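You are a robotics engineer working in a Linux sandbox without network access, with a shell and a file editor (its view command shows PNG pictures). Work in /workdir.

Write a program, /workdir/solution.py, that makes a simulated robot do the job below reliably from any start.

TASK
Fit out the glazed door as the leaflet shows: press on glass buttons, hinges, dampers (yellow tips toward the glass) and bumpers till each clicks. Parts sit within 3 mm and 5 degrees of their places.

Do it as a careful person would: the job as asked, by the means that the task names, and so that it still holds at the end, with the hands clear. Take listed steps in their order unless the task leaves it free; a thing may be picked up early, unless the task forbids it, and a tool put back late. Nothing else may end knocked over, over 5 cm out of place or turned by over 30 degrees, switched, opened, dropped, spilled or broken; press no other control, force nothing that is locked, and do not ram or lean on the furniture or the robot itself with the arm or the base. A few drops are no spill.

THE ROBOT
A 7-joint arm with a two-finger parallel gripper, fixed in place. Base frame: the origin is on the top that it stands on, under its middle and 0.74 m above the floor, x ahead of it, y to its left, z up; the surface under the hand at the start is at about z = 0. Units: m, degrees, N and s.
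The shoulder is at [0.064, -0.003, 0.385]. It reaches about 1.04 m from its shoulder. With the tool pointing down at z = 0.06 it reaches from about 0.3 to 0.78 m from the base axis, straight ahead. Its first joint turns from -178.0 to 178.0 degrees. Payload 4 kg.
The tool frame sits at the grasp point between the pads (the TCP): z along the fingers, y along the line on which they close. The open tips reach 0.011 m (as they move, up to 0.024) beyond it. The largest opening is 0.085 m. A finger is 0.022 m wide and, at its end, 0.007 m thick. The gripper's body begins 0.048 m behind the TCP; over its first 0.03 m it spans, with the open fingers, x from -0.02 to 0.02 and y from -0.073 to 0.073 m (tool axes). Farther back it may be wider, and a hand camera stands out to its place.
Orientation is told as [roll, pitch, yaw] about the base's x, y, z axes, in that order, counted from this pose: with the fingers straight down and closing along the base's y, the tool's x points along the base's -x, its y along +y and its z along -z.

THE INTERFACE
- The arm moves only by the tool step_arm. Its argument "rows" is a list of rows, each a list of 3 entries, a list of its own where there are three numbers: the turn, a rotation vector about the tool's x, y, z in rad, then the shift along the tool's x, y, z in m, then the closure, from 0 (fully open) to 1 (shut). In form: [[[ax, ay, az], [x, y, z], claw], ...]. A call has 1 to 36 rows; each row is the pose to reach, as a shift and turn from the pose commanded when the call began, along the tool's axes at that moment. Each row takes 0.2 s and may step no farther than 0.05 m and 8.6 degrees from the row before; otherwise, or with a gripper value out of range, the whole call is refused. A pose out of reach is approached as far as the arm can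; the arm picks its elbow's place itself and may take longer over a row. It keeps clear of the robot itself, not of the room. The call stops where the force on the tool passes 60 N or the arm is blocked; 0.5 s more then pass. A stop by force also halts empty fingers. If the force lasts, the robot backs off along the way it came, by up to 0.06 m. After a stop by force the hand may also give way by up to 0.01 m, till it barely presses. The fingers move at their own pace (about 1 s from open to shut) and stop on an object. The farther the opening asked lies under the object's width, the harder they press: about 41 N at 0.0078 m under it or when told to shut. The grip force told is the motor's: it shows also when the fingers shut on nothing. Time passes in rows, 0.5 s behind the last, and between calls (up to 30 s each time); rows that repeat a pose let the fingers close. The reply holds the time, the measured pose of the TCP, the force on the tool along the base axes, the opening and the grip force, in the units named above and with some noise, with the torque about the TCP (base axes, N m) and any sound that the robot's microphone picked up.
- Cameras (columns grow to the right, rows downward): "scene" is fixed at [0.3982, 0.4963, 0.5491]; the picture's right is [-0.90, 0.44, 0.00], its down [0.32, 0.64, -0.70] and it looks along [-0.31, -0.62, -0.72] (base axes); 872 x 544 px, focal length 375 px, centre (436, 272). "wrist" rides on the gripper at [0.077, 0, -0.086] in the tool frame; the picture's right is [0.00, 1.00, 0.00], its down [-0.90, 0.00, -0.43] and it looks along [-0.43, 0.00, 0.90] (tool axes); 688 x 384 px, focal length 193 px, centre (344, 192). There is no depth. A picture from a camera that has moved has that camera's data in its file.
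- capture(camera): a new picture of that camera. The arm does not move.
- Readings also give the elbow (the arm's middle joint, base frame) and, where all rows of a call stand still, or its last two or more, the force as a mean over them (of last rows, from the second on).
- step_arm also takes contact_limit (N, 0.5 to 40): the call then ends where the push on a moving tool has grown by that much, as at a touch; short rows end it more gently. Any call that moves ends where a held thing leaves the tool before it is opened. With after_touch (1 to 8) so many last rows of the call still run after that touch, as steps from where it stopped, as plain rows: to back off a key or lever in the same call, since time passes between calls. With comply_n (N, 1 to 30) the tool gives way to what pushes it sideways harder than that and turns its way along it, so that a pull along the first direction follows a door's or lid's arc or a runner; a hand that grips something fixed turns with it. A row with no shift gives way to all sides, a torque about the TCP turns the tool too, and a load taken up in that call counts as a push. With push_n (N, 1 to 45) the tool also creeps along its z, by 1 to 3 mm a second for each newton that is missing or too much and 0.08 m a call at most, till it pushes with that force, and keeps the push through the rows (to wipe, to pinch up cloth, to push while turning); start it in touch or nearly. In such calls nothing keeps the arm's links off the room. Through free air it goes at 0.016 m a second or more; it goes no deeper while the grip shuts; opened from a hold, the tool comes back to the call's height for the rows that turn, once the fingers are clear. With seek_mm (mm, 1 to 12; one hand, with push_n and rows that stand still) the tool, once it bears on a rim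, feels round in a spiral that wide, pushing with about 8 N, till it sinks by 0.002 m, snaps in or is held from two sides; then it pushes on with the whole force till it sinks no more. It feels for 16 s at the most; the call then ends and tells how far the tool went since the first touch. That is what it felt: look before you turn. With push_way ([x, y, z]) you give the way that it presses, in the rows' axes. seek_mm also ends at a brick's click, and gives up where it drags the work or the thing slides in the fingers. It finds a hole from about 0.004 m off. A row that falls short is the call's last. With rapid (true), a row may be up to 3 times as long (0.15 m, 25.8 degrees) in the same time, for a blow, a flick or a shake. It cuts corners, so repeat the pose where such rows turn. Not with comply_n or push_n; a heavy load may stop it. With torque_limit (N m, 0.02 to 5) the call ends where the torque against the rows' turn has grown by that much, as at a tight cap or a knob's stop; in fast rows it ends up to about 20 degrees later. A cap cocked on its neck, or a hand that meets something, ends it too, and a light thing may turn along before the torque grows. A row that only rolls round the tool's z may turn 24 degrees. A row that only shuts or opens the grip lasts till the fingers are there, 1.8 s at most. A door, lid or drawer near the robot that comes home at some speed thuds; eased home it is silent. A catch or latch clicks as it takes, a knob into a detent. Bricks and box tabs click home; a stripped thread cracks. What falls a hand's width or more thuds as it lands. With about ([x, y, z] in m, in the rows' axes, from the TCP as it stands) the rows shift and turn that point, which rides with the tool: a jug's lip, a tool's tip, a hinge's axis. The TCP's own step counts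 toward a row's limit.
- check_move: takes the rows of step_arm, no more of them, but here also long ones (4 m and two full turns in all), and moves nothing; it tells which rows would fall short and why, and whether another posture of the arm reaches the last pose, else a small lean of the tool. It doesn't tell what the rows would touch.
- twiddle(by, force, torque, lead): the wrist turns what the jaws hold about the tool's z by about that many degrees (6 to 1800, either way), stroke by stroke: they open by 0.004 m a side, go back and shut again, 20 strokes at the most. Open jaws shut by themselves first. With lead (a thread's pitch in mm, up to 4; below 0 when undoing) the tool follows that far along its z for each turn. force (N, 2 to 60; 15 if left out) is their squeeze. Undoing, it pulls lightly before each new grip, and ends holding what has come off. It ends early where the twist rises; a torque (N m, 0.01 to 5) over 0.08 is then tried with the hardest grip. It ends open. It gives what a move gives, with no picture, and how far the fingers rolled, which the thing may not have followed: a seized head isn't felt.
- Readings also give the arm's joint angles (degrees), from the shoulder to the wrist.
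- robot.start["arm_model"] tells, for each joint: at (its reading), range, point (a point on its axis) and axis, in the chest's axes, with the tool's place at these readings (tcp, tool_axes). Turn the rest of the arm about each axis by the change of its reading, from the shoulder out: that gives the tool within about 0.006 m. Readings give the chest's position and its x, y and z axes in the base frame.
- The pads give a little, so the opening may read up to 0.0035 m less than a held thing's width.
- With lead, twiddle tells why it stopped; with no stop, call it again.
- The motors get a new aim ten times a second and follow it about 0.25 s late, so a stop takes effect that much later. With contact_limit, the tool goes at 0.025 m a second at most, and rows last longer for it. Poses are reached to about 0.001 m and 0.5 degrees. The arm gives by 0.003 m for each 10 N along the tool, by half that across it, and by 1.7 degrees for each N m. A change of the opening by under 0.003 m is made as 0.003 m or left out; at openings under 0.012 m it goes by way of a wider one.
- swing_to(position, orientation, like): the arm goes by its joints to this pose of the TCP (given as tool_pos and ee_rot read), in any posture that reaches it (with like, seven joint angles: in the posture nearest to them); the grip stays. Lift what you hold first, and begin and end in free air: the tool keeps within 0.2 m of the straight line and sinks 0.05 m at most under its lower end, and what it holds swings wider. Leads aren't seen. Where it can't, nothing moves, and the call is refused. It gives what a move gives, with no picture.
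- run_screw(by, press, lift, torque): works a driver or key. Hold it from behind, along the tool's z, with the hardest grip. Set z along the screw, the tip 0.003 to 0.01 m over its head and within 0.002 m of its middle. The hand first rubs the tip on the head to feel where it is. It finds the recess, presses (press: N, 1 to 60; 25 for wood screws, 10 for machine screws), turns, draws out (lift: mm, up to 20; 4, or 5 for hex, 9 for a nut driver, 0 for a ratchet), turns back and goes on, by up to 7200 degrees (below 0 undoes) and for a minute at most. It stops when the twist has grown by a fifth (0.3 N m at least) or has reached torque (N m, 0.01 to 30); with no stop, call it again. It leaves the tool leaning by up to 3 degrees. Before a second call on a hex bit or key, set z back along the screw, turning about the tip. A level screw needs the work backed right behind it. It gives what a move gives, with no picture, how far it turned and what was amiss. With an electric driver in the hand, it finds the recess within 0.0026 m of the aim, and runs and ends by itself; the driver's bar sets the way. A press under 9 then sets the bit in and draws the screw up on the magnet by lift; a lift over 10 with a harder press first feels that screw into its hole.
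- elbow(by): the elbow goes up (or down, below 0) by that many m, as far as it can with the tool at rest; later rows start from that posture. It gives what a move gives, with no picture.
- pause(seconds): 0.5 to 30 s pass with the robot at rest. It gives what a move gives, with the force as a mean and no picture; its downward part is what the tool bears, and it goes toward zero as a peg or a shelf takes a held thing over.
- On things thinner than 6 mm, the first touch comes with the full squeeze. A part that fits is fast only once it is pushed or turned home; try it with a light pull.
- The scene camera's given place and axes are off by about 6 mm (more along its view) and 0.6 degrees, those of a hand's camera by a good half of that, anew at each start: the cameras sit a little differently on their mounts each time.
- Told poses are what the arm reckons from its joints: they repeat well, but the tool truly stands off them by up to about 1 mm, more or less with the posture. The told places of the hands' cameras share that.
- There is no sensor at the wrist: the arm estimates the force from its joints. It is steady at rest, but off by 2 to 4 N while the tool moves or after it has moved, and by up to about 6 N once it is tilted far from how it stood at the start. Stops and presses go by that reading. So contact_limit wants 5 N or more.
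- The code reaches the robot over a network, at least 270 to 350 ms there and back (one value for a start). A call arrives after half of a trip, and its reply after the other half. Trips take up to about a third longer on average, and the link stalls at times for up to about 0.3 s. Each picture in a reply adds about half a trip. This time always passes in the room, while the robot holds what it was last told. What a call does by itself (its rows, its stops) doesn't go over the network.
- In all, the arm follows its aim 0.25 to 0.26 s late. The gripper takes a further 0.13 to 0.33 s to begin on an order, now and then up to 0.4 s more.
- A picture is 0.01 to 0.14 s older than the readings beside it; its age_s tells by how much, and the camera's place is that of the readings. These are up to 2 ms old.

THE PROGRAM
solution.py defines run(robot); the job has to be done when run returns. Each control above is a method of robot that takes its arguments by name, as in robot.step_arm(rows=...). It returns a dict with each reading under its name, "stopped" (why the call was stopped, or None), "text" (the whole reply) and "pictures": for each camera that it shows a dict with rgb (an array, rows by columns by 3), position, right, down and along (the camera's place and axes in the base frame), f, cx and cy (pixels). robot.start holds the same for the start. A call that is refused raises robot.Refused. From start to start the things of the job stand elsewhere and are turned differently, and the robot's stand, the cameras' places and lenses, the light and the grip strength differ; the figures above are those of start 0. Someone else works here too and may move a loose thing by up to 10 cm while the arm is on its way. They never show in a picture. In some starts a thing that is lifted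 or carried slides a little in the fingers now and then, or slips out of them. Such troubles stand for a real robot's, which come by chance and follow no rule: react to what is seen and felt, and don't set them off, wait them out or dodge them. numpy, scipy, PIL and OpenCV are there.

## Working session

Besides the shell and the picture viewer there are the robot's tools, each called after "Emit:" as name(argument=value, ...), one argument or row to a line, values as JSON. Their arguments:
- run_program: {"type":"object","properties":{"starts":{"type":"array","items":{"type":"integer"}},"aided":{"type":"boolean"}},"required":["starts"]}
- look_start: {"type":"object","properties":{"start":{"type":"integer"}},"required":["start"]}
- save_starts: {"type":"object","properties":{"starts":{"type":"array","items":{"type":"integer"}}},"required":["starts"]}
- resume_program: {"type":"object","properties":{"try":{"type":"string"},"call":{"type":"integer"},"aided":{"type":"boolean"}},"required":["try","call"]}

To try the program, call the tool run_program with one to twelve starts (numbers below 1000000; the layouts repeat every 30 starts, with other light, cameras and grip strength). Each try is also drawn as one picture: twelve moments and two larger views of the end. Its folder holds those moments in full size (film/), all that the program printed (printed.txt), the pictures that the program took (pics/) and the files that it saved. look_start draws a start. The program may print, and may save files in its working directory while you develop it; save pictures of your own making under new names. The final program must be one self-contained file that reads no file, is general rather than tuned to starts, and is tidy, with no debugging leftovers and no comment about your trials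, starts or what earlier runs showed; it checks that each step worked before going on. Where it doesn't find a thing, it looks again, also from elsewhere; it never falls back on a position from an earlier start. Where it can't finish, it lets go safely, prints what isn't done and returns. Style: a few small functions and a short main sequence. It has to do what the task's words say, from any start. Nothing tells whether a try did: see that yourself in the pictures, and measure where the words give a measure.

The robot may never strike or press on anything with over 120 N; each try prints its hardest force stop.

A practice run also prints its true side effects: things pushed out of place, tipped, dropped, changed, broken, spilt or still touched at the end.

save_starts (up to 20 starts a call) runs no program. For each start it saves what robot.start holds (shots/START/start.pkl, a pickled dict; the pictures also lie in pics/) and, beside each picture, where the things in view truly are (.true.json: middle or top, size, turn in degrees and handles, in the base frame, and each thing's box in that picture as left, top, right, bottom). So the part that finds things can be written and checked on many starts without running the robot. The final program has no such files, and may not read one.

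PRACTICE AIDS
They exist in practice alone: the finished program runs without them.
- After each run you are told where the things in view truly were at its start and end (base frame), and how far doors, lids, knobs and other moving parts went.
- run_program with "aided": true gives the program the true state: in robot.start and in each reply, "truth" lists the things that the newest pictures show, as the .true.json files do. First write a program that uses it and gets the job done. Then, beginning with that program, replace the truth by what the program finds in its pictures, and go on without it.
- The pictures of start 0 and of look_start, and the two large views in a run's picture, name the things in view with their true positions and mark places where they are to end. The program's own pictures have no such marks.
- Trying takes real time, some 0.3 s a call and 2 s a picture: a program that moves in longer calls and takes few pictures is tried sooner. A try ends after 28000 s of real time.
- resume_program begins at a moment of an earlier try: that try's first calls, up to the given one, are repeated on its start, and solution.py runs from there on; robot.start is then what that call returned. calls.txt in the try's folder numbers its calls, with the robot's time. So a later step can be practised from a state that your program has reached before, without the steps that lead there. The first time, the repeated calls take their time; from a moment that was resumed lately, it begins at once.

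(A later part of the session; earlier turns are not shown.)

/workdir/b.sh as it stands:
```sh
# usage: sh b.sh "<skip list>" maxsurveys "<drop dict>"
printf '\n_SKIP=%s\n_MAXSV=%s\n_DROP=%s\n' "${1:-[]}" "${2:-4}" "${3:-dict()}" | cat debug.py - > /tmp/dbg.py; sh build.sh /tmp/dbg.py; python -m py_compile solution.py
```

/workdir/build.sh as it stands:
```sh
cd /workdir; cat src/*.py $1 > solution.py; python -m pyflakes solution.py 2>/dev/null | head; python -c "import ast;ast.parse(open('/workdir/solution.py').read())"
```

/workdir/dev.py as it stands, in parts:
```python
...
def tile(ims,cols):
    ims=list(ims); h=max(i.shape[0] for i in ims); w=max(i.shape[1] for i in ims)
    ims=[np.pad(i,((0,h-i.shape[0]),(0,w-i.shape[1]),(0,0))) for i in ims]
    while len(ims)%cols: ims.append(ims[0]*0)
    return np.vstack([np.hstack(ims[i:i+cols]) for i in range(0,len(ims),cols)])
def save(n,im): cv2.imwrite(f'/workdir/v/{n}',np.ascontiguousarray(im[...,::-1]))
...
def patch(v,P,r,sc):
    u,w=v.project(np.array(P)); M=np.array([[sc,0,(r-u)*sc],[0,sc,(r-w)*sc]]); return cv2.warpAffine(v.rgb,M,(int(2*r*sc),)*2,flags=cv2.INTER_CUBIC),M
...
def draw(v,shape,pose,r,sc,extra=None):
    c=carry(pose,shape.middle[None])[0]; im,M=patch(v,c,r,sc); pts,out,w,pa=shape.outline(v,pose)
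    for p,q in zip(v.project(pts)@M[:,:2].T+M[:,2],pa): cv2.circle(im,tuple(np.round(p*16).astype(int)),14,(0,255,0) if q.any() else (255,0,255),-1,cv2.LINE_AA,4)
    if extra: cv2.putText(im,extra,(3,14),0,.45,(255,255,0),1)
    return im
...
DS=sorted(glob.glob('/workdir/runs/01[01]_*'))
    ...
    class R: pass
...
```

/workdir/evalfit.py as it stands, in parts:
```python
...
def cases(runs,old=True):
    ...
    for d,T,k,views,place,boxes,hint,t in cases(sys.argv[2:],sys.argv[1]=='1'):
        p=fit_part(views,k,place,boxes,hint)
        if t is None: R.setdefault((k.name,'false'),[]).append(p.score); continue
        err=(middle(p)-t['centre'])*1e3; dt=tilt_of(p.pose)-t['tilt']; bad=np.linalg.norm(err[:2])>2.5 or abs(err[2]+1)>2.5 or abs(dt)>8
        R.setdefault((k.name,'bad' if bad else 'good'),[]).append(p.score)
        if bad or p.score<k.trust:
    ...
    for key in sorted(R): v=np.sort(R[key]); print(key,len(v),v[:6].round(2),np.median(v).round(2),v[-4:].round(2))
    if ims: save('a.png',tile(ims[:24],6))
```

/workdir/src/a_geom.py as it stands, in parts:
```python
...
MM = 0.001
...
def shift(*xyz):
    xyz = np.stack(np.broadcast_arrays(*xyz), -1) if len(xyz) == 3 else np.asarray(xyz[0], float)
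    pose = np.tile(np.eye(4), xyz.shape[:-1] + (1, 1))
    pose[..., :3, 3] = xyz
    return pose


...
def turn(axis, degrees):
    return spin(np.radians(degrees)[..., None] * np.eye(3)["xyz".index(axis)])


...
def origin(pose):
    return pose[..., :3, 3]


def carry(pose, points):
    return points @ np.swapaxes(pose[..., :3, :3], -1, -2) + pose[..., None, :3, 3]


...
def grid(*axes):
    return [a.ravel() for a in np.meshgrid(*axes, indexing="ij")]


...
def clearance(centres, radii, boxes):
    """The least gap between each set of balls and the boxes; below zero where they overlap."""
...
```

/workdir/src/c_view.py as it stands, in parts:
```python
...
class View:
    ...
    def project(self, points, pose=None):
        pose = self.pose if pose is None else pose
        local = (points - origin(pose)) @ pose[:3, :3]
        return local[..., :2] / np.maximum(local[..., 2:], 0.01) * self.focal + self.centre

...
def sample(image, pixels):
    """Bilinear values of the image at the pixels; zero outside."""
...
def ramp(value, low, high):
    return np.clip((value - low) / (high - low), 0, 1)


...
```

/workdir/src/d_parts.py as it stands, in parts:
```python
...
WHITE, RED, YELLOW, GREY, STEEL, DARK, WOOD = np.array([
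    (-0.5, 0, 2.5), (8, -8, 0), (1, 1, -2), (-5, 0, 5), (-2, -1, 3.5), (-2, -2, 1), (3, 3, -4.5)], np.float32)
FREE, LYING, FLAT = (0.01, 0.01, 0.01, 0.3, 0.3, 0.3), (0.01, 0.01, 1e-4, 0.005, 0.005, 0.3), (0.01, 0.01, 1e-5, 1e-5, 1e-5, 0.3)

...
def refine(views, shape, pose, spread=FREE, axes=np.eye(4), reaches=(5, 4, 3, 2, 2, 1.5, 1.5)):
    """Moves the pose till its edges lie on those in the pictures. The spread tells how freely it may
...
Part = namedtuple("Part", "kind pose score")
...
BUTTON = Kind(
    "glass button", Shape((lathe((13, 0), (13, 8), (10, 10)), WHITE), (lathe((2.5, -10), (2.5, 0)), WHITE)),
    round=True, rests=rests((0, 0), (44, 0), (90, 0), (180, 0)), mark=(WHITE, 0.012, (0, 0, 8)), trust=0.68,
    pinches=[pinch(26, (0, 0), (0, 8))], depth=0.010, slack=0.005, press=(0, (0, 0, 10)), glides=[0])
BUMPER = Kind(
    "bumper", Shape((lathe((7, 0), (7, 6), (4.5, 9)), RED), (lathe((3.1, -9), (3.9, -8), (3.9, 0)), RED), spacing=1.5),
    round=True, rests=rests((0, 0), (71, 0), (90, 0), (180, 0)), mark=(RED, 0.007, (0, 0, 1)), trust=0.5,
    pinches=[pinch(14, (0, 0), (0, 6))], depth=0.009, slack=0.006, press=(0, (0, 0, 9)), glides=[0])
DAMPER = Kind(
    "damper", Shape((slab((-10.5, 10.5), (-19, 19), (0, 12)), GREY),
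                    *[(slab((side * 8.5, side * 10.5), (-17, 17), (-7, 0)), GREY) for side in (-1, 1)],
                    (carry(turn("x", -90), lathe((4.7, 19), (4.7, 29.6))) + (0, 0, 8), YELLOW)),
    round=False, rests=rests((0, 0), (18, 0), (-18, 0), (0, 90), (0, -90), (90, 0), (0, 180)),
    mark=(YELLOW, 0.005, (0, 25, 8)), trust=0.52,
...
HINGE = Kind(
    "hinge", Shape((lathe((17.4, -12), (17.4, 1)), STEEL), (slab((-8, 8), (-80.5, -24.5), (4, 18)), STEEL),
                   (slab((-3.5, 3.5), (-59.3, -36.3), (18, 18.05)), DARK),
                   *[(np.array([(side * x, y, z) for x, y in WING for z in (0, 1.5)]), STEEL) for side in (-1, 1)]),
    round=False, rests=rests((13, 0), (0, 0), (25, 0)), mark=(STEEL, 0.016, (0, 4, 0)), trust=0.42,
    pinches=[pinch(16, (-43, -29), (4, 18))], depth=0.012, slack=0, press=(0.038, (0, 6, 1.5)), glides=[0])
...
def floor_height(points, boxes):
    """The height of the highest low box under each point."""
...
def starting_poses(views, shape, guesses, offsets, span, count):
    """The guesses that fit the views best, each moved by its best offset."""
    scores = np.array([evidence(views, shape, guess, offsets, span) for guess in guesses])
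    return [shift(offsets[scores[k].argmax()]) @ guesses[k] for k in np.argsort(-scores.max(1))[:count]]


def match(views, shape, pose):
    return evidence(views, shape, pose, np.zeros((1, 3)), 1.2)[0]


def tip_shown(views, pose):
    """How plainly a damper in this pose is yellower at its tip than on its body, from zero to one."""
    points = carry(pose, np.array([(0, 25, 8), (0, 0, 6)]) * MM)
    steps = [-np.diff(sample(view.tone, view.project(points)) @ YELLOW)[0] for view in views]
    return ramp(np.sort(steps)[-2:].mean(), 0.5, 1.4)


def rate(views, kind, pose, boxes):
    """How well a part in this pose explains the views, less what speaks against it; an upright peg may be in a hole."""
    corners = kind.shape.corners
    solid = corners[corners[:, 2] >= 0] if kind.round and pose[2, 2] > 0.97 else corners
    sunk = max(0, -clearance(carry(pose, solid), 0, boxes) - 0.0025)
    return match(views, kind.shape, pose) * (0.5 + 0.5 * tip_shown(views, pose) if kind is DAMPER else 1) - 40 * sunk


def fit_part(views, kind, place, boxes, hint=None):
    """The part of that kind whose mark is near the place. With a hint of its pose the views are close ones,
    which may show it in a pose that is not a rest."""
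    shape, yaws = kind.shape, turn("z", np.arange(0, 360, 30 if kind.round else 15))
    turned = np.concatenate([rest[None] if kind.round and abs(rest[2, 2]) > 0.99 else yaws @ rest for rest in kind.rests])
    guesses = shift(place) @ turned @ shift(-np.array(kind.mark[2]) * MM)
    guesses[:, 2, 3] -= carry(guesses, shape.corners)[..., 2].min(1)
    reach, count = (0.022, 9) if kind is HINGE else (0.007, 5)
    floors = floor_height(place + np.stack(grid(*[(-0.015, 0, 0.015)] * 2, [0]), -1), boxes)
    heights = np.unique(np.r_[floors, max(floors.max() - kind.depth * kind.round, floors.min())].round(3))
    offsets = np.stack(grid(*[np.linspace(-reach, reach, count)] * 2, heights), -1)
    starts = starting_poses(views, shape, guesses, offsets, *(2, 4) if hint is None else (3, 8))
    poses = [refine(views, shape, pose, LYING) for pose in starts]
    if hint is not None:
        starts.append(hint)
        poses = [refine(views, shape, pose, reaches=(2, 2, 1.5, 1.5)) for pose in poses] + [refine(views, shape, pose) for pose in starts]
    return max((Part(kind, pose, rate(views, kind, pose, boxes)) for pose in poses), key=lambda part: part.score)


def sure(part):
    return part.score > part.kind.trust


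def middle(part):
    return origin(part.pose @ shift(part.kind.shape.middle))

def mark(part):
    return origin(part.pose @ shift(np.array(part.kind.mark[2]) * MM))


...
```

View /workdir/v/a.png

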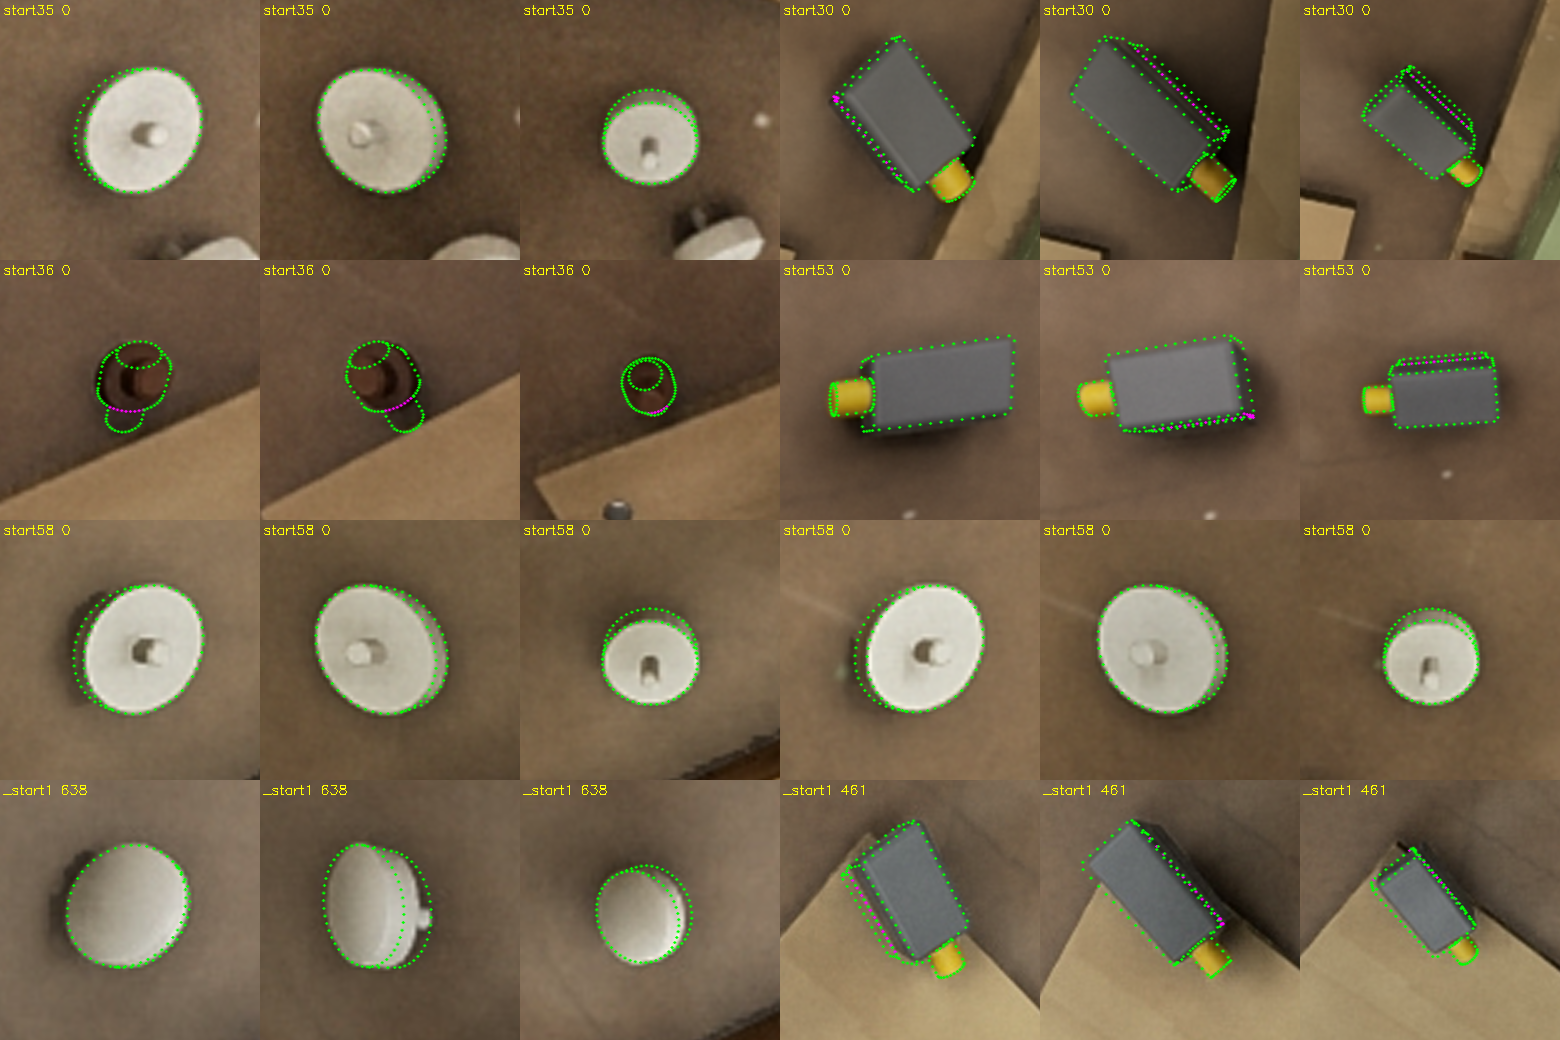

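```bash
cd /workdir; cat shapeopt.py
```

```text
from dev import *
F=pickle.load(open('fits.pkl','rb')); name=sys.argv[1]
def rounded(x,y,z,r):
    return slab(x,(y[0]+r,y[1]-r),z)
MK={'glass button':(lambda p:Shape((lathe((13,0),(13,p[0]),(p[1],10)),WHITE),(lathe((p[2],-10),(p[2],0)),WHITE)),[7.5,10,2.3]),
'door bumper':(lambda p:Shape((lathe((7,0),(7,p[0]),(p[1],p[2])),RED),(lathe((p[3]-.8,p[2]-18),(p[3],p[2]-17),(p[3],0)),RED),spacing=1.5),[6,4.5,8,3.8]),
'clip-on damper':(lambda p:Shape((rounded((-p[0],p[0]),(-20,20),(0,p[7]),p[1]),GREY),(slab((-p[2],p[2]),(-p[3],p[3]),(-7,0)),GREY),(carry(turn('x',-90.),lathe((p[4],20),(p[4],p[5]-.6),(p[4]-.6,p[5])))+(0,0,p[6]),YELLOW)),[11,.4,10.4,17,5,30,8,12.5])}
mk,p0=MK[name]
data=[]
for d in DS:
    D=load(d)
    for dd,t,p,*_ in F:
        if dd==d and t['name']==name and (name!='glass button' or t.get('tilt',0)>0 or len(data)%4==0 or np.random.rand()<.3):
            vs=[g[1] for g in D['groups'] if g[0]==t][0]
            p=p.copy()
            if t.get('tilt',0) in(0,180):
                ax=np.cross(p[:3,2],UP*np.cos(np.radians(t.get('tilt',0)))); p[:3,:3]=spin(ax)[:3,:3]@p[:3,:3]
            data.append([t,vs,p])
    del D
def score(p,keep=False):
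    sh=mk(p); s=[]; E=[]
    for e in data:
        t,vs,P=e; P=P.copy(); P[2,3]+=t['centre'][2]-0.0007-carry(P,sh.middle[None])[0,2]
        flat=t.get('tilt',0) in (0,180)
        P=refine(vs,sh,P,spread=(.01,.01,2e-5,)+((1e-5,1e-5,.3) if flat else (.3,.3,.3)),reaches=(2.5,1.5,1.5))
        s.append(evidence(vs,sh,P,np.zeros((1,3)),0.8)[0])
        if keep:
            e[2]=P; Q=refine(vs,sh,P); E.append([*((carry(Q,sh.middle[None])[0]-t['centre'])*1e3),tilt_of(Q)-t.get('tilt',0)])
    if keep: print(np.round(p,2),np.mean(s).round(4),np.mean(E,0).round(2),np.std(E,0).round(2),flush=True)
    return np.mean(s)
p=np.array(p0,float); score(p,True); best=score(p,True)
for st in (.8,.4,.2):
    for i in range(len(p)):
        for sg in (1,-1):
            ok=False
            while True:
                q=p.copy(); q[i]+=sg*st
                if q[i]<0.1: break
                s=score(q)
                if s>best: best,p,ok=s,q,True
                else: break
            if ok: break
    best=score(p,True)
```

```bash
cd /workdir; python - <<'EOF'
s=open('src/d_parts.py').read()
a=s.index('def tip_shown'); b=s.index('def sure(part)')
s=s[:a]+'''def tip_shown(views, pose):
    """How plainly a damper in this pose is yellower at its tip than on its body, from zero to one."""
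    points = carry(pose, np.array([(0, 25, 8), (0, 0, 6)]) * MM)
    steps = [-np.diff(sample(view.tone, view.project(points)) @ YELLOW)[0] for view in views]
    return ramp(np.sort(steps)[-2:].mean(), 0.5, 1.4)


def face_shown(views, pose):
    """How well the upper face of a button in this pose is as it should be: plain, or with the peg on it."""
    upright = pose[2, 2] > 0
    points = carry(pose, np.stack(grid(*[np.linspace(-4, 4, 7)] * 2, 10 if upright else -2), -1) * MM)
    tones = [sample(view.tone, view.project(points))[:, 1].reshape(7, 7) for view in views]
    rough = np.median([np.hypot(*np.gradient(tone)).max() for tone in tones])
    return 1 if abs(pose[2, 2]) < 0.9 else ramp(rough, 0.08, 0.03) if upright else ramp(rough, 0.03, 0.08)


def rate(views, kind, pose, boxes):
    """How well a part in this pose explains the views, less what speaks against it; an upright peg may be in a hole."""
    corners = kind.shape.corners
    solid = corners[corners[:, 2] >= 0] if kind.round and pose[2, 2] > 0.97 and pose[2, 3] > 0.012 else corners
    sunk = max(0, -clearance(carry(pose, solid), 0, boxes) - 0.0025)
    shown = tip_shown(views, pose) if kind is DAMPER else face_shown(views, pose) if kind is BUTTON else 1
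    return match(views, kind.shape, pose) * (0.5 + 0.5 * shown) - 40 * sunk


def fit_part(views, kind, place, boxes, hint=None):
    """The part of that kind whose mark is near the place. With a hint of its pose the views are close ones,
    which may show it in a pose that is not a rest."""
    shape, yaws = kind.shape, turn("z", np.arange(0, 360, 30 if kind.round else 15))
    turned = [rest[None] if kind.round and abs(rest[2, 2]) > 0.99 else yaws @ rest for rest in kind.rests]
    reach, count = (0.022, 9) if kind is HINGE else (0.007, 5)
    floors = floor_height(place + np.stack(grid(*[(-0.015, 0, 0.015)] * 2, [0]), -1), boxes)
    heights = np.unique(np.r_[floors, max(floors.max() - kind.depth * kind.round, floors.min())].round(3))
    offsets, starts = np.stack(grid(*[np.linspace(-reach, reach, count)] * 2, heights), -1), []
    for guesses in turned:
        guesses = shift(place) @ guesses @ shift(-np.array(kind.mark[2]) * MM)
        guesses[:, 2, 3] -= carry(guesses, shape.corners)[..., 2].min(1)
        starts += starting_poses(views, shape, guesses, offsets, *(2, 1) if hint is None else (3, 2))
    poses = [refine(views, shape, pose, LYING) for pose in starts]
    parts = sorted((Part(kind, pose, rate(views, kind, pose, boxes)) for pose in poses), key=lambda part: -part.score)
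    if hint is not None:
        poses = [refine(views, shape, pose) for pose in [hint] + [part.pose for part in parts[:5]]]
        parts += [Part(kind, pose, rate(views, kind, pose, boxes) - 0.04) for pose in poses]
    return max(parts, key=lambda part: part.score)


'''+s[b:]
s=s.replace("(0.01, 0.01, 1e-4, 0.005, 0.005, 0.3)","(0.01, 0.01, 2e-4, 0.005, 0.005, 0.3)")
open('src/d_parts.py','w').write(s)
s=open('evalfit.py').read()
s=s.replace("        p=fit_part(","        if k.name[-3:] not in os.environ.get('K',k.name): continue\n        p=fit_part(").replace("save('a.png'","save(os.environ.get('O','a.png')")
s=s.replace("        R.setdefault((k.name,'bad'","        if not bad: E.setdefault(k.name,[]).append([*err,dt])\n        R.setdefault((k.name,'bad'").replace("R={};","R={}; E={};").replace("    if ims:","    for k in E: print(k,'mean',np.mean(E[k],0).round(1),'sd',np.std(E[k],0).round(1))\n    if ims:")
open('evalfit.py','w').write(s)
EOF
R="018_start1 019_start1 019_start4 024_start4 024_start9"; export OMP_NUM_THREADS=1 OPENBLAS_NUM_THREADS=1; (K="button hinge" python evalfit.py 1 $R > o1.txt 2>&1 & K="damper" O=b.png python evalfit.py 1 $R > o2.txt 2>&1; wait); cat o1.txt o2.txt
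```

```text
start47 0 hinge err [ 0.2  0.6 -1.1] tilt 29 29 score 0.42 
start45 0 glass button err [-0.2  0.1 -0.3] tilt 0 0 score 0.26 
start53 0 hinge err [ 0.2 -1.4 -2.5] tilt 15 14 score 0.4 
018_start1 638.3 glass button err [-0.3  0.3  0.9] tilt 44 43 score 0.66 
018_start1 1905.6 glass button err [-0.4  0.3  0.9] tilt 44 44 score 0.53 
018_start1 2417.8 glass button err [-0.2  0.2  0.9] tilt 44 44 score 0.52 
('glass button', 'false') 29 [0.06 0.14 0.29 0.36 0.38 0.4 ] 0.46 [0.48 0.48 0.48 0.49]
('glass button', 'good') 73 [0.26 0.52 0.53 0.66 0.73 0.74] 0.87 [0.89 0.89 0.89 0.9 ]
('hinge', 'good') 34 [0.4  0.42 0.42 0.46 0.47 0.48] 0.51 [0.55 0.55 0.56 0.58]
glass button mean [-0.   0.3 -0.7  0. ] sd [0.5 0.4 0.5 0.9]
hinge mean [ 0.1  0.1 -1.   0.5] sd [0.7 0.7 0.6 0.7]
start36 0 bumper err [ 3.1  1.3 -4.5] tilt 57 180 score 0.46 BAD
019_start4 729.6 damper err [-0.9  0.9 -1.9] tilt 21 23 score 0.51 
024_start9 941.5 damper err [-14.4   0.    0.3] tilt 18 0 score 0.27 BAD
024_start9 994.6 damper err [ 2.  -9.6 -1.4] tilt 0 0 score 0.37 BAD
('bumper', 'bad') 1 [0.46] 0.46 [0.46]
('bumper', 'good') 27 [0.57 0.57 0.57 0.58 0.58 0.6 ] 0.63 [0.66 0.67 0.67 0.68]
('damper', 'bad') 2 [0.27 0.37] 0.32 [0.27 0.37]
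('damper', 'false') 2 [0.06 0.13] 0.09 [0.06 0.13]
('damper', 'good') 35 [0.51 0.54 0.55 0.57 0.57 0.58] 0.63 [0.7  0.7  0.71 0.72]
bumper mean [ 0.2  0.2 -0.8  0. ] sd [0.6 0.4 0.3 0. ]
damper mean [-0.3  0.3 -1.2 -0.3] sd [0.7 0.6 0.3 1. ]
```

```bash
cd /workdir; cat > t.py <<'EOF'
import dev
dev.DS[:]=[d for d in dev.DS if d[-2:] in('45','36')]
from evalfit import *
ims=[]
for d,T,k,views,place,boxes,hint,t in cases([]):
    if k is BUTTON and d=='start45' or k is BUMPER and t['tilt']==180:
        p=fit_part(views,k,place,boxes,hint)
        if p.score>.55: continue
        print(t,match(views,k.shape,p.pose),face_shown(views,p.pose),clearance(carry(p.pose,k.shape.corners),0,boxes))
        ims+=[draw(v,k.shape,p.pose,30,4.3) for v in views[:3]]
        if k is BUMPER:
            P=refine(views,k.shape,shift(t['centre'])@shift(0,0,-.0007)@turn('x',180.),LYING); print(rate(views,k,P,boxes),origin(P))
            ims+=[draw(v,k.shape,P,30,4.3) for v in views[:3]]; ims+=[np.clip(patch(v,origin(P),30,4.3)[0]*2.5,0,255).astype('uint8') for v in views[:3]]
save('a.png',tile(ims,6))
EOF
python t.py; sh b.sh "['glass button']" 2 "{'hinge':1,'damper':1,'bumper':1}"
```

```text
{'name': 'door bumper', 'centre': [0.36, -0.165, 0.009], 'size': [0.014, 0.014, 0.018], 'yaw': -151.0, 'tilt': 180, 'foot_top_z': [0.0, 0.018]} 0.4998917180028702 1 -0.0024564117622299236
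0.5313496699291417 [ 0.361 -0.165  0.008]
{'name': 'glass button', 'centre': [0.514, -0.483, 0.01], 'size': [0.026, 0.026, 0.02], 'yaw': 154.0, 'tilt': 0, 'foot_top_z': [0.0, 0.02]} 0.8909572878462304 1.0 -0.018349233548571042
```

Emit:
run_program(
  starts=[1,9],
  aided=true,
)

```text
start 1: the program ran to its end; ended at 2559 s after 1385 calls; force stops 0; side effects: none; picture: runs/025_start1/film.png
truly, at the start (base frame, m): glass button middle [0.2, -0.479, 0.018], turned 9.0 degrees; glass button middle [0.33, -0.543, 0.01], turned -114.0 degrees; glass button middle [0.533, -0.393, 0.01], turned 6.0 degrees; glass button middle [0.455, -0.347, 0.01], turned -37.0 degrees; cup hinge middle [0.145, 0.382, 0.011], turned -90.0 degrees; cup hinge middle [0.48, 0.254, 0.011], turned -66.0 degrees; clip-on damper middle [0.388, 0.283, 0.018], turned 165.0 degrees; clip-on damper middle [0.353, 0.14, 0.014], turned 158.0 degrees; door bumper middle [0.435, -0.492, 0.007], turned 171.0 degrees; peg block middle [0.272, -0.419, 0.009], turned -88.0 degrees; glazed door middle [0.36, -0.1, 0.025], turned -90.0 degrees; leaflet middle [0.657, -0.127, 0.133], turned -91.0 degrees
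truly, at the end (base frame, m): glass button middle [0.2, -0.479, 0.018], turned 9.0 degrees; glass button middle [0.33, -0.543, 0.01], turned -114.0 degrees; glass button middle [0.533, -0.393, 0.01], turned 6.0 degrees; glass button middle [0.455, -0.347, 0.01], turned -37.0 degrees; cup hinge middle [0.222, 0.016, 0.049], turned 89.0 degrees; cup hinge middle [0.212, -0.218, 0.037], turned -89.0 degrees; clip-on damper middle [0.479, 0.006, 0.044], turned 80.0 degrees; clip-on damper middle [0.368, 0.135, 0.013], turned 130.0 degrees; door bumper middle [0.153, -0.344, 0.007], turned -136.0 degrees; peg block middle [0.272, -0.419, 0.009], turned -88.0 degrees; glazed door middle [0.36, -0.101, 0.025], turned -89.0 degrees
s left the fingers; looking for it.
The hinge has left the fingers; looking for it.
The hinge has left the fingers; looking for it.
Trying again: the fingers met something beside the damper.
Trying again: the fingers met something beside the damper.
Trying again: the fingers met something beside the damper.
Trying again: the fingers met something beside the damper.
Trying again: the fingers met something beside the damper.
Trying again: the fingers met something beside the damper.
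Trying again: the fingers met something beside the damper.
The damper has left the fingers; looking for it.
Trying again: the fingers met something beside the damper.
Trying again: the fingers met something beside the damper.
Trying again: the fingers met something beside the damper.
Trying again: the fingers met something beside the damper.
Trying again: the fingers met something beside the damper.
Trying again: the fingers met something beside the damper.
Trying again: the fingers met something beside the damper.
Trying again: the fingers met something beside the damper.
Trying again: the fingers met something beside the damper.
Trying again: the fingers met something beside the damper.
Trying again: the fingers met something beside the damper.
Trying again: the fingers met something beside the damper.
The bumper has left the fingers; looking for it.
Trying again: the fingers met something beside the bumper.
Trying again: the fingers met something beside the bumper.
Trying again: the fingers met something beside the bumper.
Trying again: the fingers met something beside the bumper.
Trying again: the fingers met something beside the bumper.
Trying again: the fingers met something beside the bumper.
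Trying again: the fingers met something beside the bumper.
Trying again: the fingers met something beside the bumper.
Trying again: the fingers met something beside the bumper.
Trying again: the fingers met something beside the bumper.
Trying again: the fingers met something beside the bumper.
Trying again: the fingers met something beside the bumper.
Trying again: the fingers met something beside the bumper.
Trying again: the fingers met something beside the bumper.
Trying again: the fingers met something beside the bumper.
Trying again: the fingers met something beside the bumper.
Trying again: the fingers met something beside the bumper.
Trying again: the fingers met something beside the bumper.
Trying again: the fingers met something beside the bumper.
fitted 1 clicks 1 real 1082

start 9: the program ran to its end; ended at 1944 s after 1125 calls; force stops 0; side effects: none; picture: runs/025_start9/film.png
truly, at the start (base frame, m): glass button middle [0.421, -0.363, 0.01], turned 74.0 degrees; glass button middle [0.387, -0.575, 0.01], turned 79.0 degrees; glass button middle [0.072, -0.408, 0.01], turned -74.0 degrees; glass button middle [0.476, -0.49, 0.01], turned 14.0 degrees; cup hinge middle [0.148, 0.344, 0.013], turned 64.0 degrees; cup hinge middle [0.34, 0.245, 0.019], turned 86.0 degrees; clip-on damper middle [0.524, 0.2, 0.01], turned -8.0 degrees; clip-on damper middle [0.434, 0.185, 0.01], turned 149.0 degrees; door bumper middle [0.323, -0.354, 0.007], turned -118.0 degrees; door bumper middle [0.164, -0.491, 0.007], turned -174.0 degrees; peg block middle [0.285, -0.425, 0.009], turned -90.0 degrees; glazed door middle [0.36, -0.1, 0.025], turned -90.0 degrees
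truly, at the end (base frame, m): glass button middle [0.387, -0.575, 0.01], turned 79.0 degrees; glass button middle [0.072, -0.408, 0.01], turned -74.0 degrees; glass button middle [0.476, -0.49, 0.01], turned 14.0 degrees; cup hinge middle [0.337, -0.077, 0.045], turned -30.0 degrees; cup hinge middle [0.211, -0.215, 0.037], turned -90.0 degrees; clip-on damper middle [0.395, -0.125, 0.044], turned -54.0 degrees; clip-on damper middle [0.198, -0.215, 0.054], turned -90.0 degrees; door bumper middle [0.609, 0.153, 0.006], turned -148.0 degrees; glazed door middle [0.36, -0.1, 0.025], turned -90.0 degrees; leaflet middle [0.661, -0.135, 0.133], turned -88.0 degrees; peg block middle [0.285, -0.425, 0.009], turned -90.0 degrees; hinge board middle [0.283, 0.26, 0.012], turned -99.0 degrees
The hinge has left the fingers; looking for it.
The damper has left the fingers; looking for it.
The bumper has left the fingers; looking for it.
The bumper has left the fingers; looking for it.
The bumper has left the fingers; looking for it.
Trying again: the fingers met something beside the bumper.
Trying again: the fingers met something beside the bumper.
Trying again: the fingers met something beside the bumper.
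Trying again: the fingers met something beside the bumper.
Trying again: the fingers met something beside the bumper.
Trying again: the fingers met something beside the bumper.
Trying again: the fingers met something beside the bumper.
fitted 3 clicks 3 real 881
```

```bash
cd /workdir; cat runs/025_start1/log.txt | cut -c1-170 | sed -n '3,75p'
```

```text
[184 c98 r85] seen hinge [0.146 0.382 0.01 ] tilt 13 score 0.55 err [ 1.3 -0.5 -0.5] true tilt 13 yaw -90.0
[184 c98 r86]   plan seat 2.0 leans 7 20 grip [  0.  -38.2   4.9]
[208 c111 r96]     swing_to heard None stopped the held thing left the tool; the commanded pose is now the measured one w 0.0
[210 c111 r96]   ! bring the part has left the fingers
[222 c119 r103] seen hinge [0.317 0.229 0.018] tilt 13 score 0.27 err [  2.4 -10.5  -0.7] true tilt 13 yaw -90.0
[232 c125 r108]   scan 2
[277 c149 r130]   scan 7
[288 c156 r137] seen hinge [0.48  0.255 0.01 ] tilt 13 score 0.55 err [ 0.3  0.5 -0.8] true tilt 13 yaw -66.0
[288 c156 r137]   plan seat 1.4 leans 7 20 grip [  0.  -38.2   4.9]
[310 c168 r145]     step_arm heard None stopped stopped in row 5: the held thing left the tool; the commanded pose is now the measured one w 0.0
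[312 c168 r145]   ! pick the part has left the fingers
[323 c176 r151] seen hinge [0.426 0.253 0.014] tilt 0 score 0.21 err [-59.1   2.5   2.9] true tilt 13 yaw -71.0
[331 c182 r155]   scan 2
[341 c189 r161] seen hinge [0.486 0.25  0.01 ] tilt 13 score 0.54 err [ 0.6  0.1 -0.7] true tilt 13 yaw -71.0
[341 c189 r161]   plan seat 1.0 leans 2 15 grip [  0.  -37.8   4.2]
[362 c201 r172]   held w 0.016 top 0.095  err [ 0.4 -0.3  0. ] true tilt 0 yaw -90.0 my tilt 0
[369 c206 r176]   lowered [ 0.2  0.2 11.5 -0.1 -0.1 -0. ] stopped in row 4: the force on
[387 c207 r191]   push 14 {'seek_mm': 5} F 11.4 w 0.016   [3.1 1.4 2.7 1.3 1.  1.3]
[388 c208 r193]   push 22  F 23.3 w 0.016   [3.  1.4 2.6 1.4 0.9 1.2]
[390 c209 r194]   push 32  F 29.0 w 0.016   [3.  1.5 2.4 1.3 0.9 1.2]
[392 c210 r196]   push 42  F 39.3 w 0.016   [3.3 0.9 0.1 1.2 0.7 1.3]
[408 c220 r204]   inspect 0.52 [ 2.9  1.4  2.8  1.8 -0.8  1.4] err [-1.   3.8 -2.3] true tilt 1 yaw -89.0
[419 c227 r207]   lowered  None
[421 c228 r209]   push 22  F 17.1 w 0.0368  snap 0.036
[421 c229 r209]     step_arm heard None stopped stopped in row 2: the held thing left the tool; the commanded pose is now the measured one w 0.0352
[424 c230 r210] DONE hinge
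[590 c325 r290] survey [('button', 532, -392, 0.89), ('button', 455, -346, 0.88), ('button', 330, -542, 0.86), ('button', 200, -478, 0.81), ('damper', 354, 141, 0.63), ('
[623 c336 r303] seen hinge [0.315 0.239 0.018] tilt 13 score 0.56 err [ 0.4  0.1 -0.9] true tilt 13 yaw -90.0
[623 c336 r304]   plan seat 2.4 leans 17 30 grip [ -0.  -39.4   6.6]
[652 c350 r314]   TEST DROP at [0.293 0.109 0.079]
[656 c352 r316]   ! bring test drop
[666 c360 r321] seen hinge [0.343 0.116 0.029] tilt 0 score 0.21 err [ 63.8 -32.9  14.2] true tilt 180 yaw 101.0
[680 c367 r326]   scan 2
[694 c374 r337] seen hinge [0.28  0.148 0.01 ] tilt 13 score 0.31 err [ 1.3 -0.6 -5. ] true tilt 180 yaw 101.0
[722 c392 r347]   scan 6
[722 c392 r359]   plan seat 2.5 leans 17 30 grip [ -0.  -39.4   6.6]
[762 c407 r372]   held w 0.016 top 0.093  err [ 0.7 -0.  -5. ] true tilt 167 yaw 90.0 my tilt 0
[770 c412 r375]   lowered [-0.4  0.3  7.4  0.3 -0.  -0.1] stopped in row 6: the force on
[772 c413 r377]   push 22  F 22.4 w 0.016   [-0.3  0.4  6.   0.1 -0.  -0.1]
[773 c414 r378]   push 32  F 29.6 w 0.016   [-0.1  0.   4.2 -0.2  0.  -0.2]
[775 c415 r379]   push 42  F 39.7 w 0.016   [-0.4 -0.2  0.6 -0.6  0.  -0.1]
[790 c425 r386]   inspect 0.34 [-0.  -0.5  2.4 -2.9  0.  -0.3] err [  0.2  -0.2 -11.3] true tilt 165 yaw 90.0
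[796 c429 r388]   lowered  stopped in row 4: the force on
[799 c430 r389]   push 22  F 17.1 w 0.0476   0.0396
[801 c431 r390]   push 32  F 30.7 w 0.036   0.0418
[802 c432 r391]   push 42  F 41.7 w 0.0368   0.0416
[804 c434 r392]     step_arm heard None stopped stopped in row 3: the held thing left the tool; the commanded pose is now the measured one w 0.0364
[815 c442 r398] seen hinge [0.223 0.016 0.048] tilt 1 score 0.29 err [ 1.2 -0.3 -1.5] true tilt 174 yaw 89.0
[834 c452 r404]   scan 3
[848 c459 r414] seen hinge [0.222 0.016 0.045] tilt 13 score 0.27 err [ 0.   0.1 -4.5] true tilt 174 yaw 89.0
[884 c477 r425]   scan 5
[884 c477 r436]   ! locate survey budget
[884 c477 r436] GAVE UP survey budget
[908 c485 r444] seen damper [0.367 0.135 0.012] tilt 19 score 0.53 err [-0.7 -0.3 -0.9] true tilt 21 yaw 130.0
[908 c485 r446]   plan seat 4.4 leans 19 0 grip [-0.  -2.3 -1.5]
[920 c490 r449]     step_arm heard None stopped stopped in row 2: the force on the tool changed by as much as was asked; the commanded pos w 0.0345
[924 c491 r450]   ! pick the fingers met something beside the damper
[940 c502 r457] seen damper [0.367 0.135 0.012] tilt 19 score 0.55 err [-0.5 -0.  -0.9] true tilt 21 yaw 130.0
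[940 c502 r459]   plan seat 4.1 leans 14 10 grip [-0.  -2.5  0.4]
[956 c510 r464]     step_arm heard None stopped stopped in row 2: the force on the tool changed by as much as was asked; the commanded pos w 0.0335
[960 c511 r464]   ! pick the fingers met something beside the damper
[977 c522 r472] seen damper [0.367 0.135 0.012] tilt 20 score 0.53 err [-0.5 -0.2 -1. ] true tilt 21 yaw 130.0
[977 c522 r474]   plan seat 4.2 leans 15 10 grip [-0.  -3.1 -3.1]
[993 c530 r478]     step_arm heard None stopped stopped in row 2: the force on the tool changed by as much as was asked; the commanded pos w 0.0345
[996 c531 r479]   ! pick the fingers met something beside the damper
[1014 c542 r486] seen damper [0.367 0.135 0.012] tilt 20 score 0.53 err [-0.6 -0.2 -0.9] true tilt 21 yaw 130.0
[1014 c542 r488]   plan seat 4.1 leans 15 10 grip [-0.  -3.  -2.6]
[1030 c550 r492]     step_arm heard None stopped stopped in row 2: the force on the tool changed by as much as was asked; the commanded pos w 0.0345
[1033 c551 r492]   ! pick the fingers met something beside the damper
[1051 c562 r500] seen damper [0.367 0.135 0.012] tilt 20 score 0.53 err [-0.6 -0.1 -1.2] true tilt 21 yaw 130.0
[1051 c562 r502]   plan seat 4.2 leans 15 10 grip [-0.  -3.  -2.6]
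[1067 c570 r506]     step_arm heard None stopped stopped in row 2: the force on the tool changed by as much as was asked; the commanded pos w 0.0335
[1070 c571 r507]   ! pick the fingers met something beside the damper
```

```bash
cd /workdir; cat runs/025_start9/log.txt | cut -c1-170 | sed -n '3,200p' | grep -v "scan" | head -100
```

```text
[226 c115 r104] seen hinge [0.147 0.343 0.012] tilt 8 score 0.52 err [-1.3 -0.9 -1.1] true tilt 6 yaw 64.0
[226 c115 r105]   plan seat 2.4 leans 7 15 grip [  0.  -37.8   4.2]
[251 c128 r116]   TEST DROP at [ 0.334 -0.076  0.086]
[254 c130 r117]   ! bring test drop
[268 c140 r125] seen hinge [ 0.336 -0.077  0.043] tilt 13 score 0.34 err [-0.8  0.3 -1.5] true tilt 13 yaw -31.0
[332 c175 r163] seen hinge [0.338 0.245 0.018] tilt 13 score 0.45 err [-2.4 -0.1 -0.9] true tilt 13 yaw 86.0
[332 c175 r164]   plan seat 2.3 leans 2 15 grip [  0.  -37.8   4.2]
[362 c190 r178]   held w 0.0159 top 0.096  err [ 1.3  1.  -1.2] true tilt 1 yaw -90.0 my tilt 0
[368 c194 r181]   lowered [ 0.4  0.1 11.1 -0.1 -0.2 -0.3] stopped in row 4: the force on
[371 c195 r183]   push 14 {'seek_mm': 5} F 3.4 w 0.0159  it sank and bears again, or  [-0.3  1.2  0.7  0.7  0.6  0.1]
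[373 c196 r184]   push 22  F 22.9 w 0.0159   [-0.2  1.3  0.1  0.5  0.4 -0. ]
[374 c197 r186]   push 32  F 29.1 w 0.0159  snap [-0.4  1.5 -0.7  0.3  0.5 -0. ]
[379 c199 r187] DONE hinge
[536 c288 r276] survey [('button', 476, -490, 0.89), ('button', 386, -574, 0.88), ('button', 71, -408, 0.88), ('button', 421, -363, 0.86), ('damper', 523, 198, 0.67), ('d
[536 c288 r276]   ! locate no hinge was found
[536 c288 r276] GAVE UP no hinge was found
[579 c300 r291] seen damper [0.523 0.2   0.009] tilt 0 score 0.64 err [-0.7  0.1 -1.2] true tilt 0 yaw -8.0
[579 c300 r291]   plan seat 1.8 leans 15 15 grip [ 0.  -1.9 -1.2]
[612 c318 r304]   TEST DROP at [ 0.389 -0.127  0.086]
[614 c320 r306]   ! bring test drop
[628 c330 r313] seen damper [ 0.395 -0.125  0.043] tilt 6 score 0.41 err [-0.9 -0.1 -0.6] true tilt 0 yaw -54.0
[706 c367 r361] seen damper [0.432 0.184 0.009] tilt 0 score 0.63 err [-1.6 -0.9 -1.3] true tilt 0 yaw 149.0
[706 c367 r362]   plan seat 2.5 leans 25 25 grip [ 0.  -3.2 -0.8]
[746 c387 r378]   held w 0.0224 top 0.101  err [ 0.9 -0.  -1.2] true tilt 0 yaw -90.0 my tilt 0
[749 c389 r380]   lowered [-0.1 -0.3  0.3 -0.1 -0.2  0.2] None
[751 c390 r381]   push 22  F 22.0 w 0.0224   [-0.2  0.1 -1.  -0.1  0.1  0.1]
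[753 c391 r382]   push 32  F 30.7 w 0.0224   [-0.1 -0.  -1.1 -0.3 -0.1  0. ]
[755 c392 r383]   push 42  F 24.7 w 0.0224   [ 0.   0.3 -7.9 -0.7 -0.2  0.1]
[763 c398 r388]   lowered [ 0.2  3.4 -0.6 -0.1 -0.2 -0.3] None
[765 c399 r389]   push 22  F 19.4 w 0.0224  snap [-0.1  4.  -7.8 -0.6 -0.2 -0.3]
[768 c401 r390] DONE damper
[768 c401 r390]   ! locate survey budget
[768 c401 r390] GAVE UP survey budget
[784 c412 r396] seen bumper [ 0.163 -0.491  0.006] tilt 90 score 0.67 err [-0.8  0.5 -1. ] true tilt 90 yaw -174.0
[784 c412 r397]   plan seat 7.2 leans 20 70 grip [-0.  -2.   5.5]
[812 c426 r407]   TEST DROP at [ 0.237 -0.459  0.071]
[815 c428 r408]   ! bring test drop
[829 c438 r414] seen bumper [ 0.241 -0.455  0.026] tilt 180 score 0.15 err [-13.7 -30.5   2. ] true tilt 71 yaw 152.0
[848 c451 r424] seen bumper [ 0.255 -0.424  0.024] tilt 71 score 0.63 err [-0.4  0.6 -0.5] true tilt 71 yaw 152.0
[848 c451 r428]   plan seat 3.7 leans 11 60 grip [0.  5.9 8.2]
[885 c467 r441]   held w 0.0132 top 0.079  err [0.8 2.  0.7] true tilt 1 yaw -3.0 my tilt 0
[892 c472 r443]   lowered [ 0.1 -0.5 10.6  0.2 -0.2 -0. ] stopped in row 4: the force on
[899 c473 r447]   push 14 {'seek_mm': 5} F 2.2 w 0.0135  it sank and bears again, or snap [1.1 2.5 2.3 1.2 0.  0.2]
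[902 c475 r448] DONE bumper
[919 c486 r454] seen bumper [ 0.323 -0.353  0.006] tilt 90 score 0.66 err [-0.4  0.9 -1. ] true tilt 90 yaw -118.0
[919 c486 r456]   plan seat 6.4 leans 15 75 grip [-0.  -2.9 10. ]
[966 c507 r473]   TEST DROP at [0.474 0.041 0.081]
[968 c509 r474]   ! bring test drop
[983 c519 r480] seen bumper [0.459 0.035 0.037] tilt 8 score 0.51 err [-2.9 -3.1 -3. ] true tilt 71 yaw 135.0
[983 c519 r480]   plan seat 0.4 leans 0 0 grip [ 0.   0.  -0.5]
[1003 c533 r487]   held w 0.0173 top 0.096  err [-1.  -1.1 -4. ] true tilt 78 yaw 142.0 my tilt 0
[1011 c538 r490]   lowered [ 0.2  0.4  2.7  0.3 -0.3  0.1] None
[1012 c539 r491]   push 22  F 21.3 w 0.0175   [ 0.5  0.3  0.7  0.3 -0.3  0.1]
[1014 c540 r492]   push 32  F 30.0 w 0.0149   [ 0.2  0.1  0.6  0.2 -0.  -0. ]
[1016 c541 r493]   push 42  F 41.3 w 0.0149   [ 0.2  0.1  0.6  0.2 -0.  -0. ]
[1031 c551 r498]   inspect 0.56 [ 4.6  2.2  4.2  2.7 -3.1 -0.1] err [-2.1  2.1 -6.9] true tilt 66 yaw 174.0
[1040 c558 r502] seen bumper [0.479 0.068 0.04 ] tilt 71 score 0.65 err [-1.6 -0.1  0.5] true tilt 66 yaw 174.0
[1040 c558 r506]   plan seat 3.5 leans 16 55 grip [-0.  -5.5  8.3]
[1064 c570 r514]   ! bring the part has left the fingers
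[1064 c571 r515]     swing_to heard None stopped the held thing left the tool; the commanded pose is now the measured one w 0.0
[1087 c585 r525] seen bumper [0.386 0.096 0.032] tilt 71 score 0.23 err [-223.2  -57.3   25.6] true tilt 71 yaw -148.0
[1099 c592 r529] seen bumper [ 0.505 -0.065  0.034] tilt 72 score 0.27 err [-104.  -217.6   28.1] true tilt 71 yaw -148.0
[1114 c602 r534] seen bumper [0.384 0.174 0.006] tilt 90 score 0.2 err [-225.1   20.7   -0. ] true tilt 71 yaw -148.0
[1164 c632 r556] seen bumper [ 0.41  -0.113  0.043] tilt 0 score 0.42 err [-70.  156.8   8.9] true tilt 0 yaw -3.0
[1174 c639 r560] seen bumper [ 0.337 -0.039  0.041] tilt 71 score 0.3 err [-272.1 -191.6   34.7] true tilt 71 yaw -148.0
[1184 c646 r565] seen bumper [ 0.339 -0.04   0.041] tilt 90 score 0.31 err [-269.6 -192.5   35.1] true tilt 71 yaw -148.0
[1195 c653 r569] seen bumper [ 0.289 -0.485  0.015] tilt 71 score 0.29 err [-319.8 -638.     8.6] true tilt 71 yaw -148.0
[1216 c666 r580] seen bumper [ 0.256 -0.485  0.015] tilt 71 score 0.27 err [-352.8 -637.6    8.6] true tilt 71 yaw -148.0
[1265 c694 r603] seen bumper [ 0.376 -0.3    0.034] tilt 0 score 0.31 err [-103.7  -30.2    0. ] true tilt 0 yaw -3.0
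[1275 c701 r607] seen bumper [ 0.325 -0.296  0.035] tilt 94 score 0.32 err [-155.2  -26.3    1.5] true tilt 0 yaw -3.0
[1285 c708 r612] seen bumper [ 0.301 -0.485  0.015] tilt 90 score 0.3 err [-308.4 -638.4    9. ] true tilt 71 yaw -148.0
[1296 c715 r617] seen bumper [ 0.354 -0.485  0.016] tilt 57 score 0.23 err [-254.9 -638.    10.4] true tilt 71 yaw -148.0
[1296 c715 r617]   plan seat 0.9 leans 5 5 grip [0.  0.3 0. ]
[1307 c723 r622]     step_arm heard None stopped stopped in row 2: the force on the tool changed by as much as was asked; the commanded pos w 0.0259
[1312 c724 r622]   ! pick the fingers met something beside the bumper
[1325 c734 r628] seen bumper [ 0.411 -0.114  0.043] tilt 0 score 0.47 err [-68.7 155.6   9. ] true tilt 0 yaw -3.0
[1343 c747 r637] seen bumper [ 0.336 -0.039  0.041] tilt 71 score 0.34 err [-272.7 -192.1   34.6] true tilt 71 yaw -148.0
[1407 c780 r663] seen bumper [ 0.215 -0.22   0.041] tilt 71 score 0.34 err [-394.1 -372.8   34.6] true tilt 71 yaw -148.0
[1420 c789 r668] seen bumper [ 0.177 -0.2    0.045] tilt 71 score 0.21 err [-432.2 -352.8   38.6] true tilt 71 yaw -148.0
[1433 c797 r673] seen bumper [0.507 0.059 0.031] tilt 20 score 0.17 err [-102.3  -93.9   25.1] true tilt 71 yaw -148.0
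[1451 c810 r682] seen bumper [ 0.504 -0.065  0.032] tilt 90 score 0.29 err [-104.7 -218.3   26. ] true tilt 71 yaw -148.0
[1465 c818 r687] seen bumper [0.381 0.099 0.023] tilt 0 score 0.19 err [-227.8  -54.1   17. ] true tilt 71 yaw -148.0
[1476 c825 r691] seen bumper [ 0.366 -0.057  0.041] tilt 90 score 0.28 err [-242.7 -210.2   35.1] true tilt 71 yaw -148.0
[1532 c858 r713] seen bumper [ 0.311 -0.116  0.043] tilt 180 score 0.32 err [-298.1 -268.8   37. ] true tilt 71 yaw -148.0
[1542 c865 r718] seen bumper [0.257 0.021 0.041] tilt 90 score 0.35 err [-352.1 -132.4   35. ] true tilt 71 yaw -148.0
[1552 c872 r723] seen bumper [0.255 0.006 0.041] tilt 90 score 0.32 err [-354.4 -146.7   35. ] true tilt 71 yaw -148.0
[1552 c872 r723]   plan seat 0.7 leans 0 0 grip [ 0.   0.  -0.5]
[1561 c879 r726]     step_arm heard None stopped stopped in row 2: the force on the tool changed by as much as was asked; the commanded pos w 0.0259
[1565 c880 r727]   ! pick the fingers met something beside the bumper
[1579 c890 r732] seen bumper [ 0.411 -0.114  0.043] tilt 0 score 0.46 err [-68.9 155.6   9. ] true tilt 0 yaw -3.0
[1596 c903 r741] seen bumper [ 0.338 -0.043  0.041] tilt 90 score 0.33 err [-271.1 -195.5   35.1] true tilt 71 yaw -148.0
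[1606 c910 r745] seen bumper [ 0.332 -0.089  0.041] tilt 90 score 0.32 err [-277.  -242.1   35. ] true tilt 71 yaw -148.0
[1656 c938 r765] seen bumper [0.248 0.018 0.043] tilt 0 score 0.3 err [-360.9 -134.7   37. ] true tilt 71 yaw -148.0
[1656 c938 r766]   plan seat 0.7 leans 0 0 grip [ 0.   0.  -0.5]
[1666 c945 r769]     step_arm heard None stopped stopped in row 2: the force on the tool changed by as much as was asked; the commanded pos w 0.0265
[1671 c946 r769]   ! pick the fingers met something beside the bumper
[1684 c956 r774] seen bumper [ 0.41  -0.111  0.043] tilt 0 score 0.51 err [-70.4 158.5   9. ] true tilt 0 yaw -3.0
[1684 c956 r775]   plan seat 0.7 leans 0 0 grip [ 0.   0.  -0.5]
[1690 c961 r777]     step_arm heard None stopped stopped in row 2: the force on the tool changed by as much as was asked; the commanded pos w 0.0265
[1694 c962 r778]   ! pick the fingers met something beside the bumper
```

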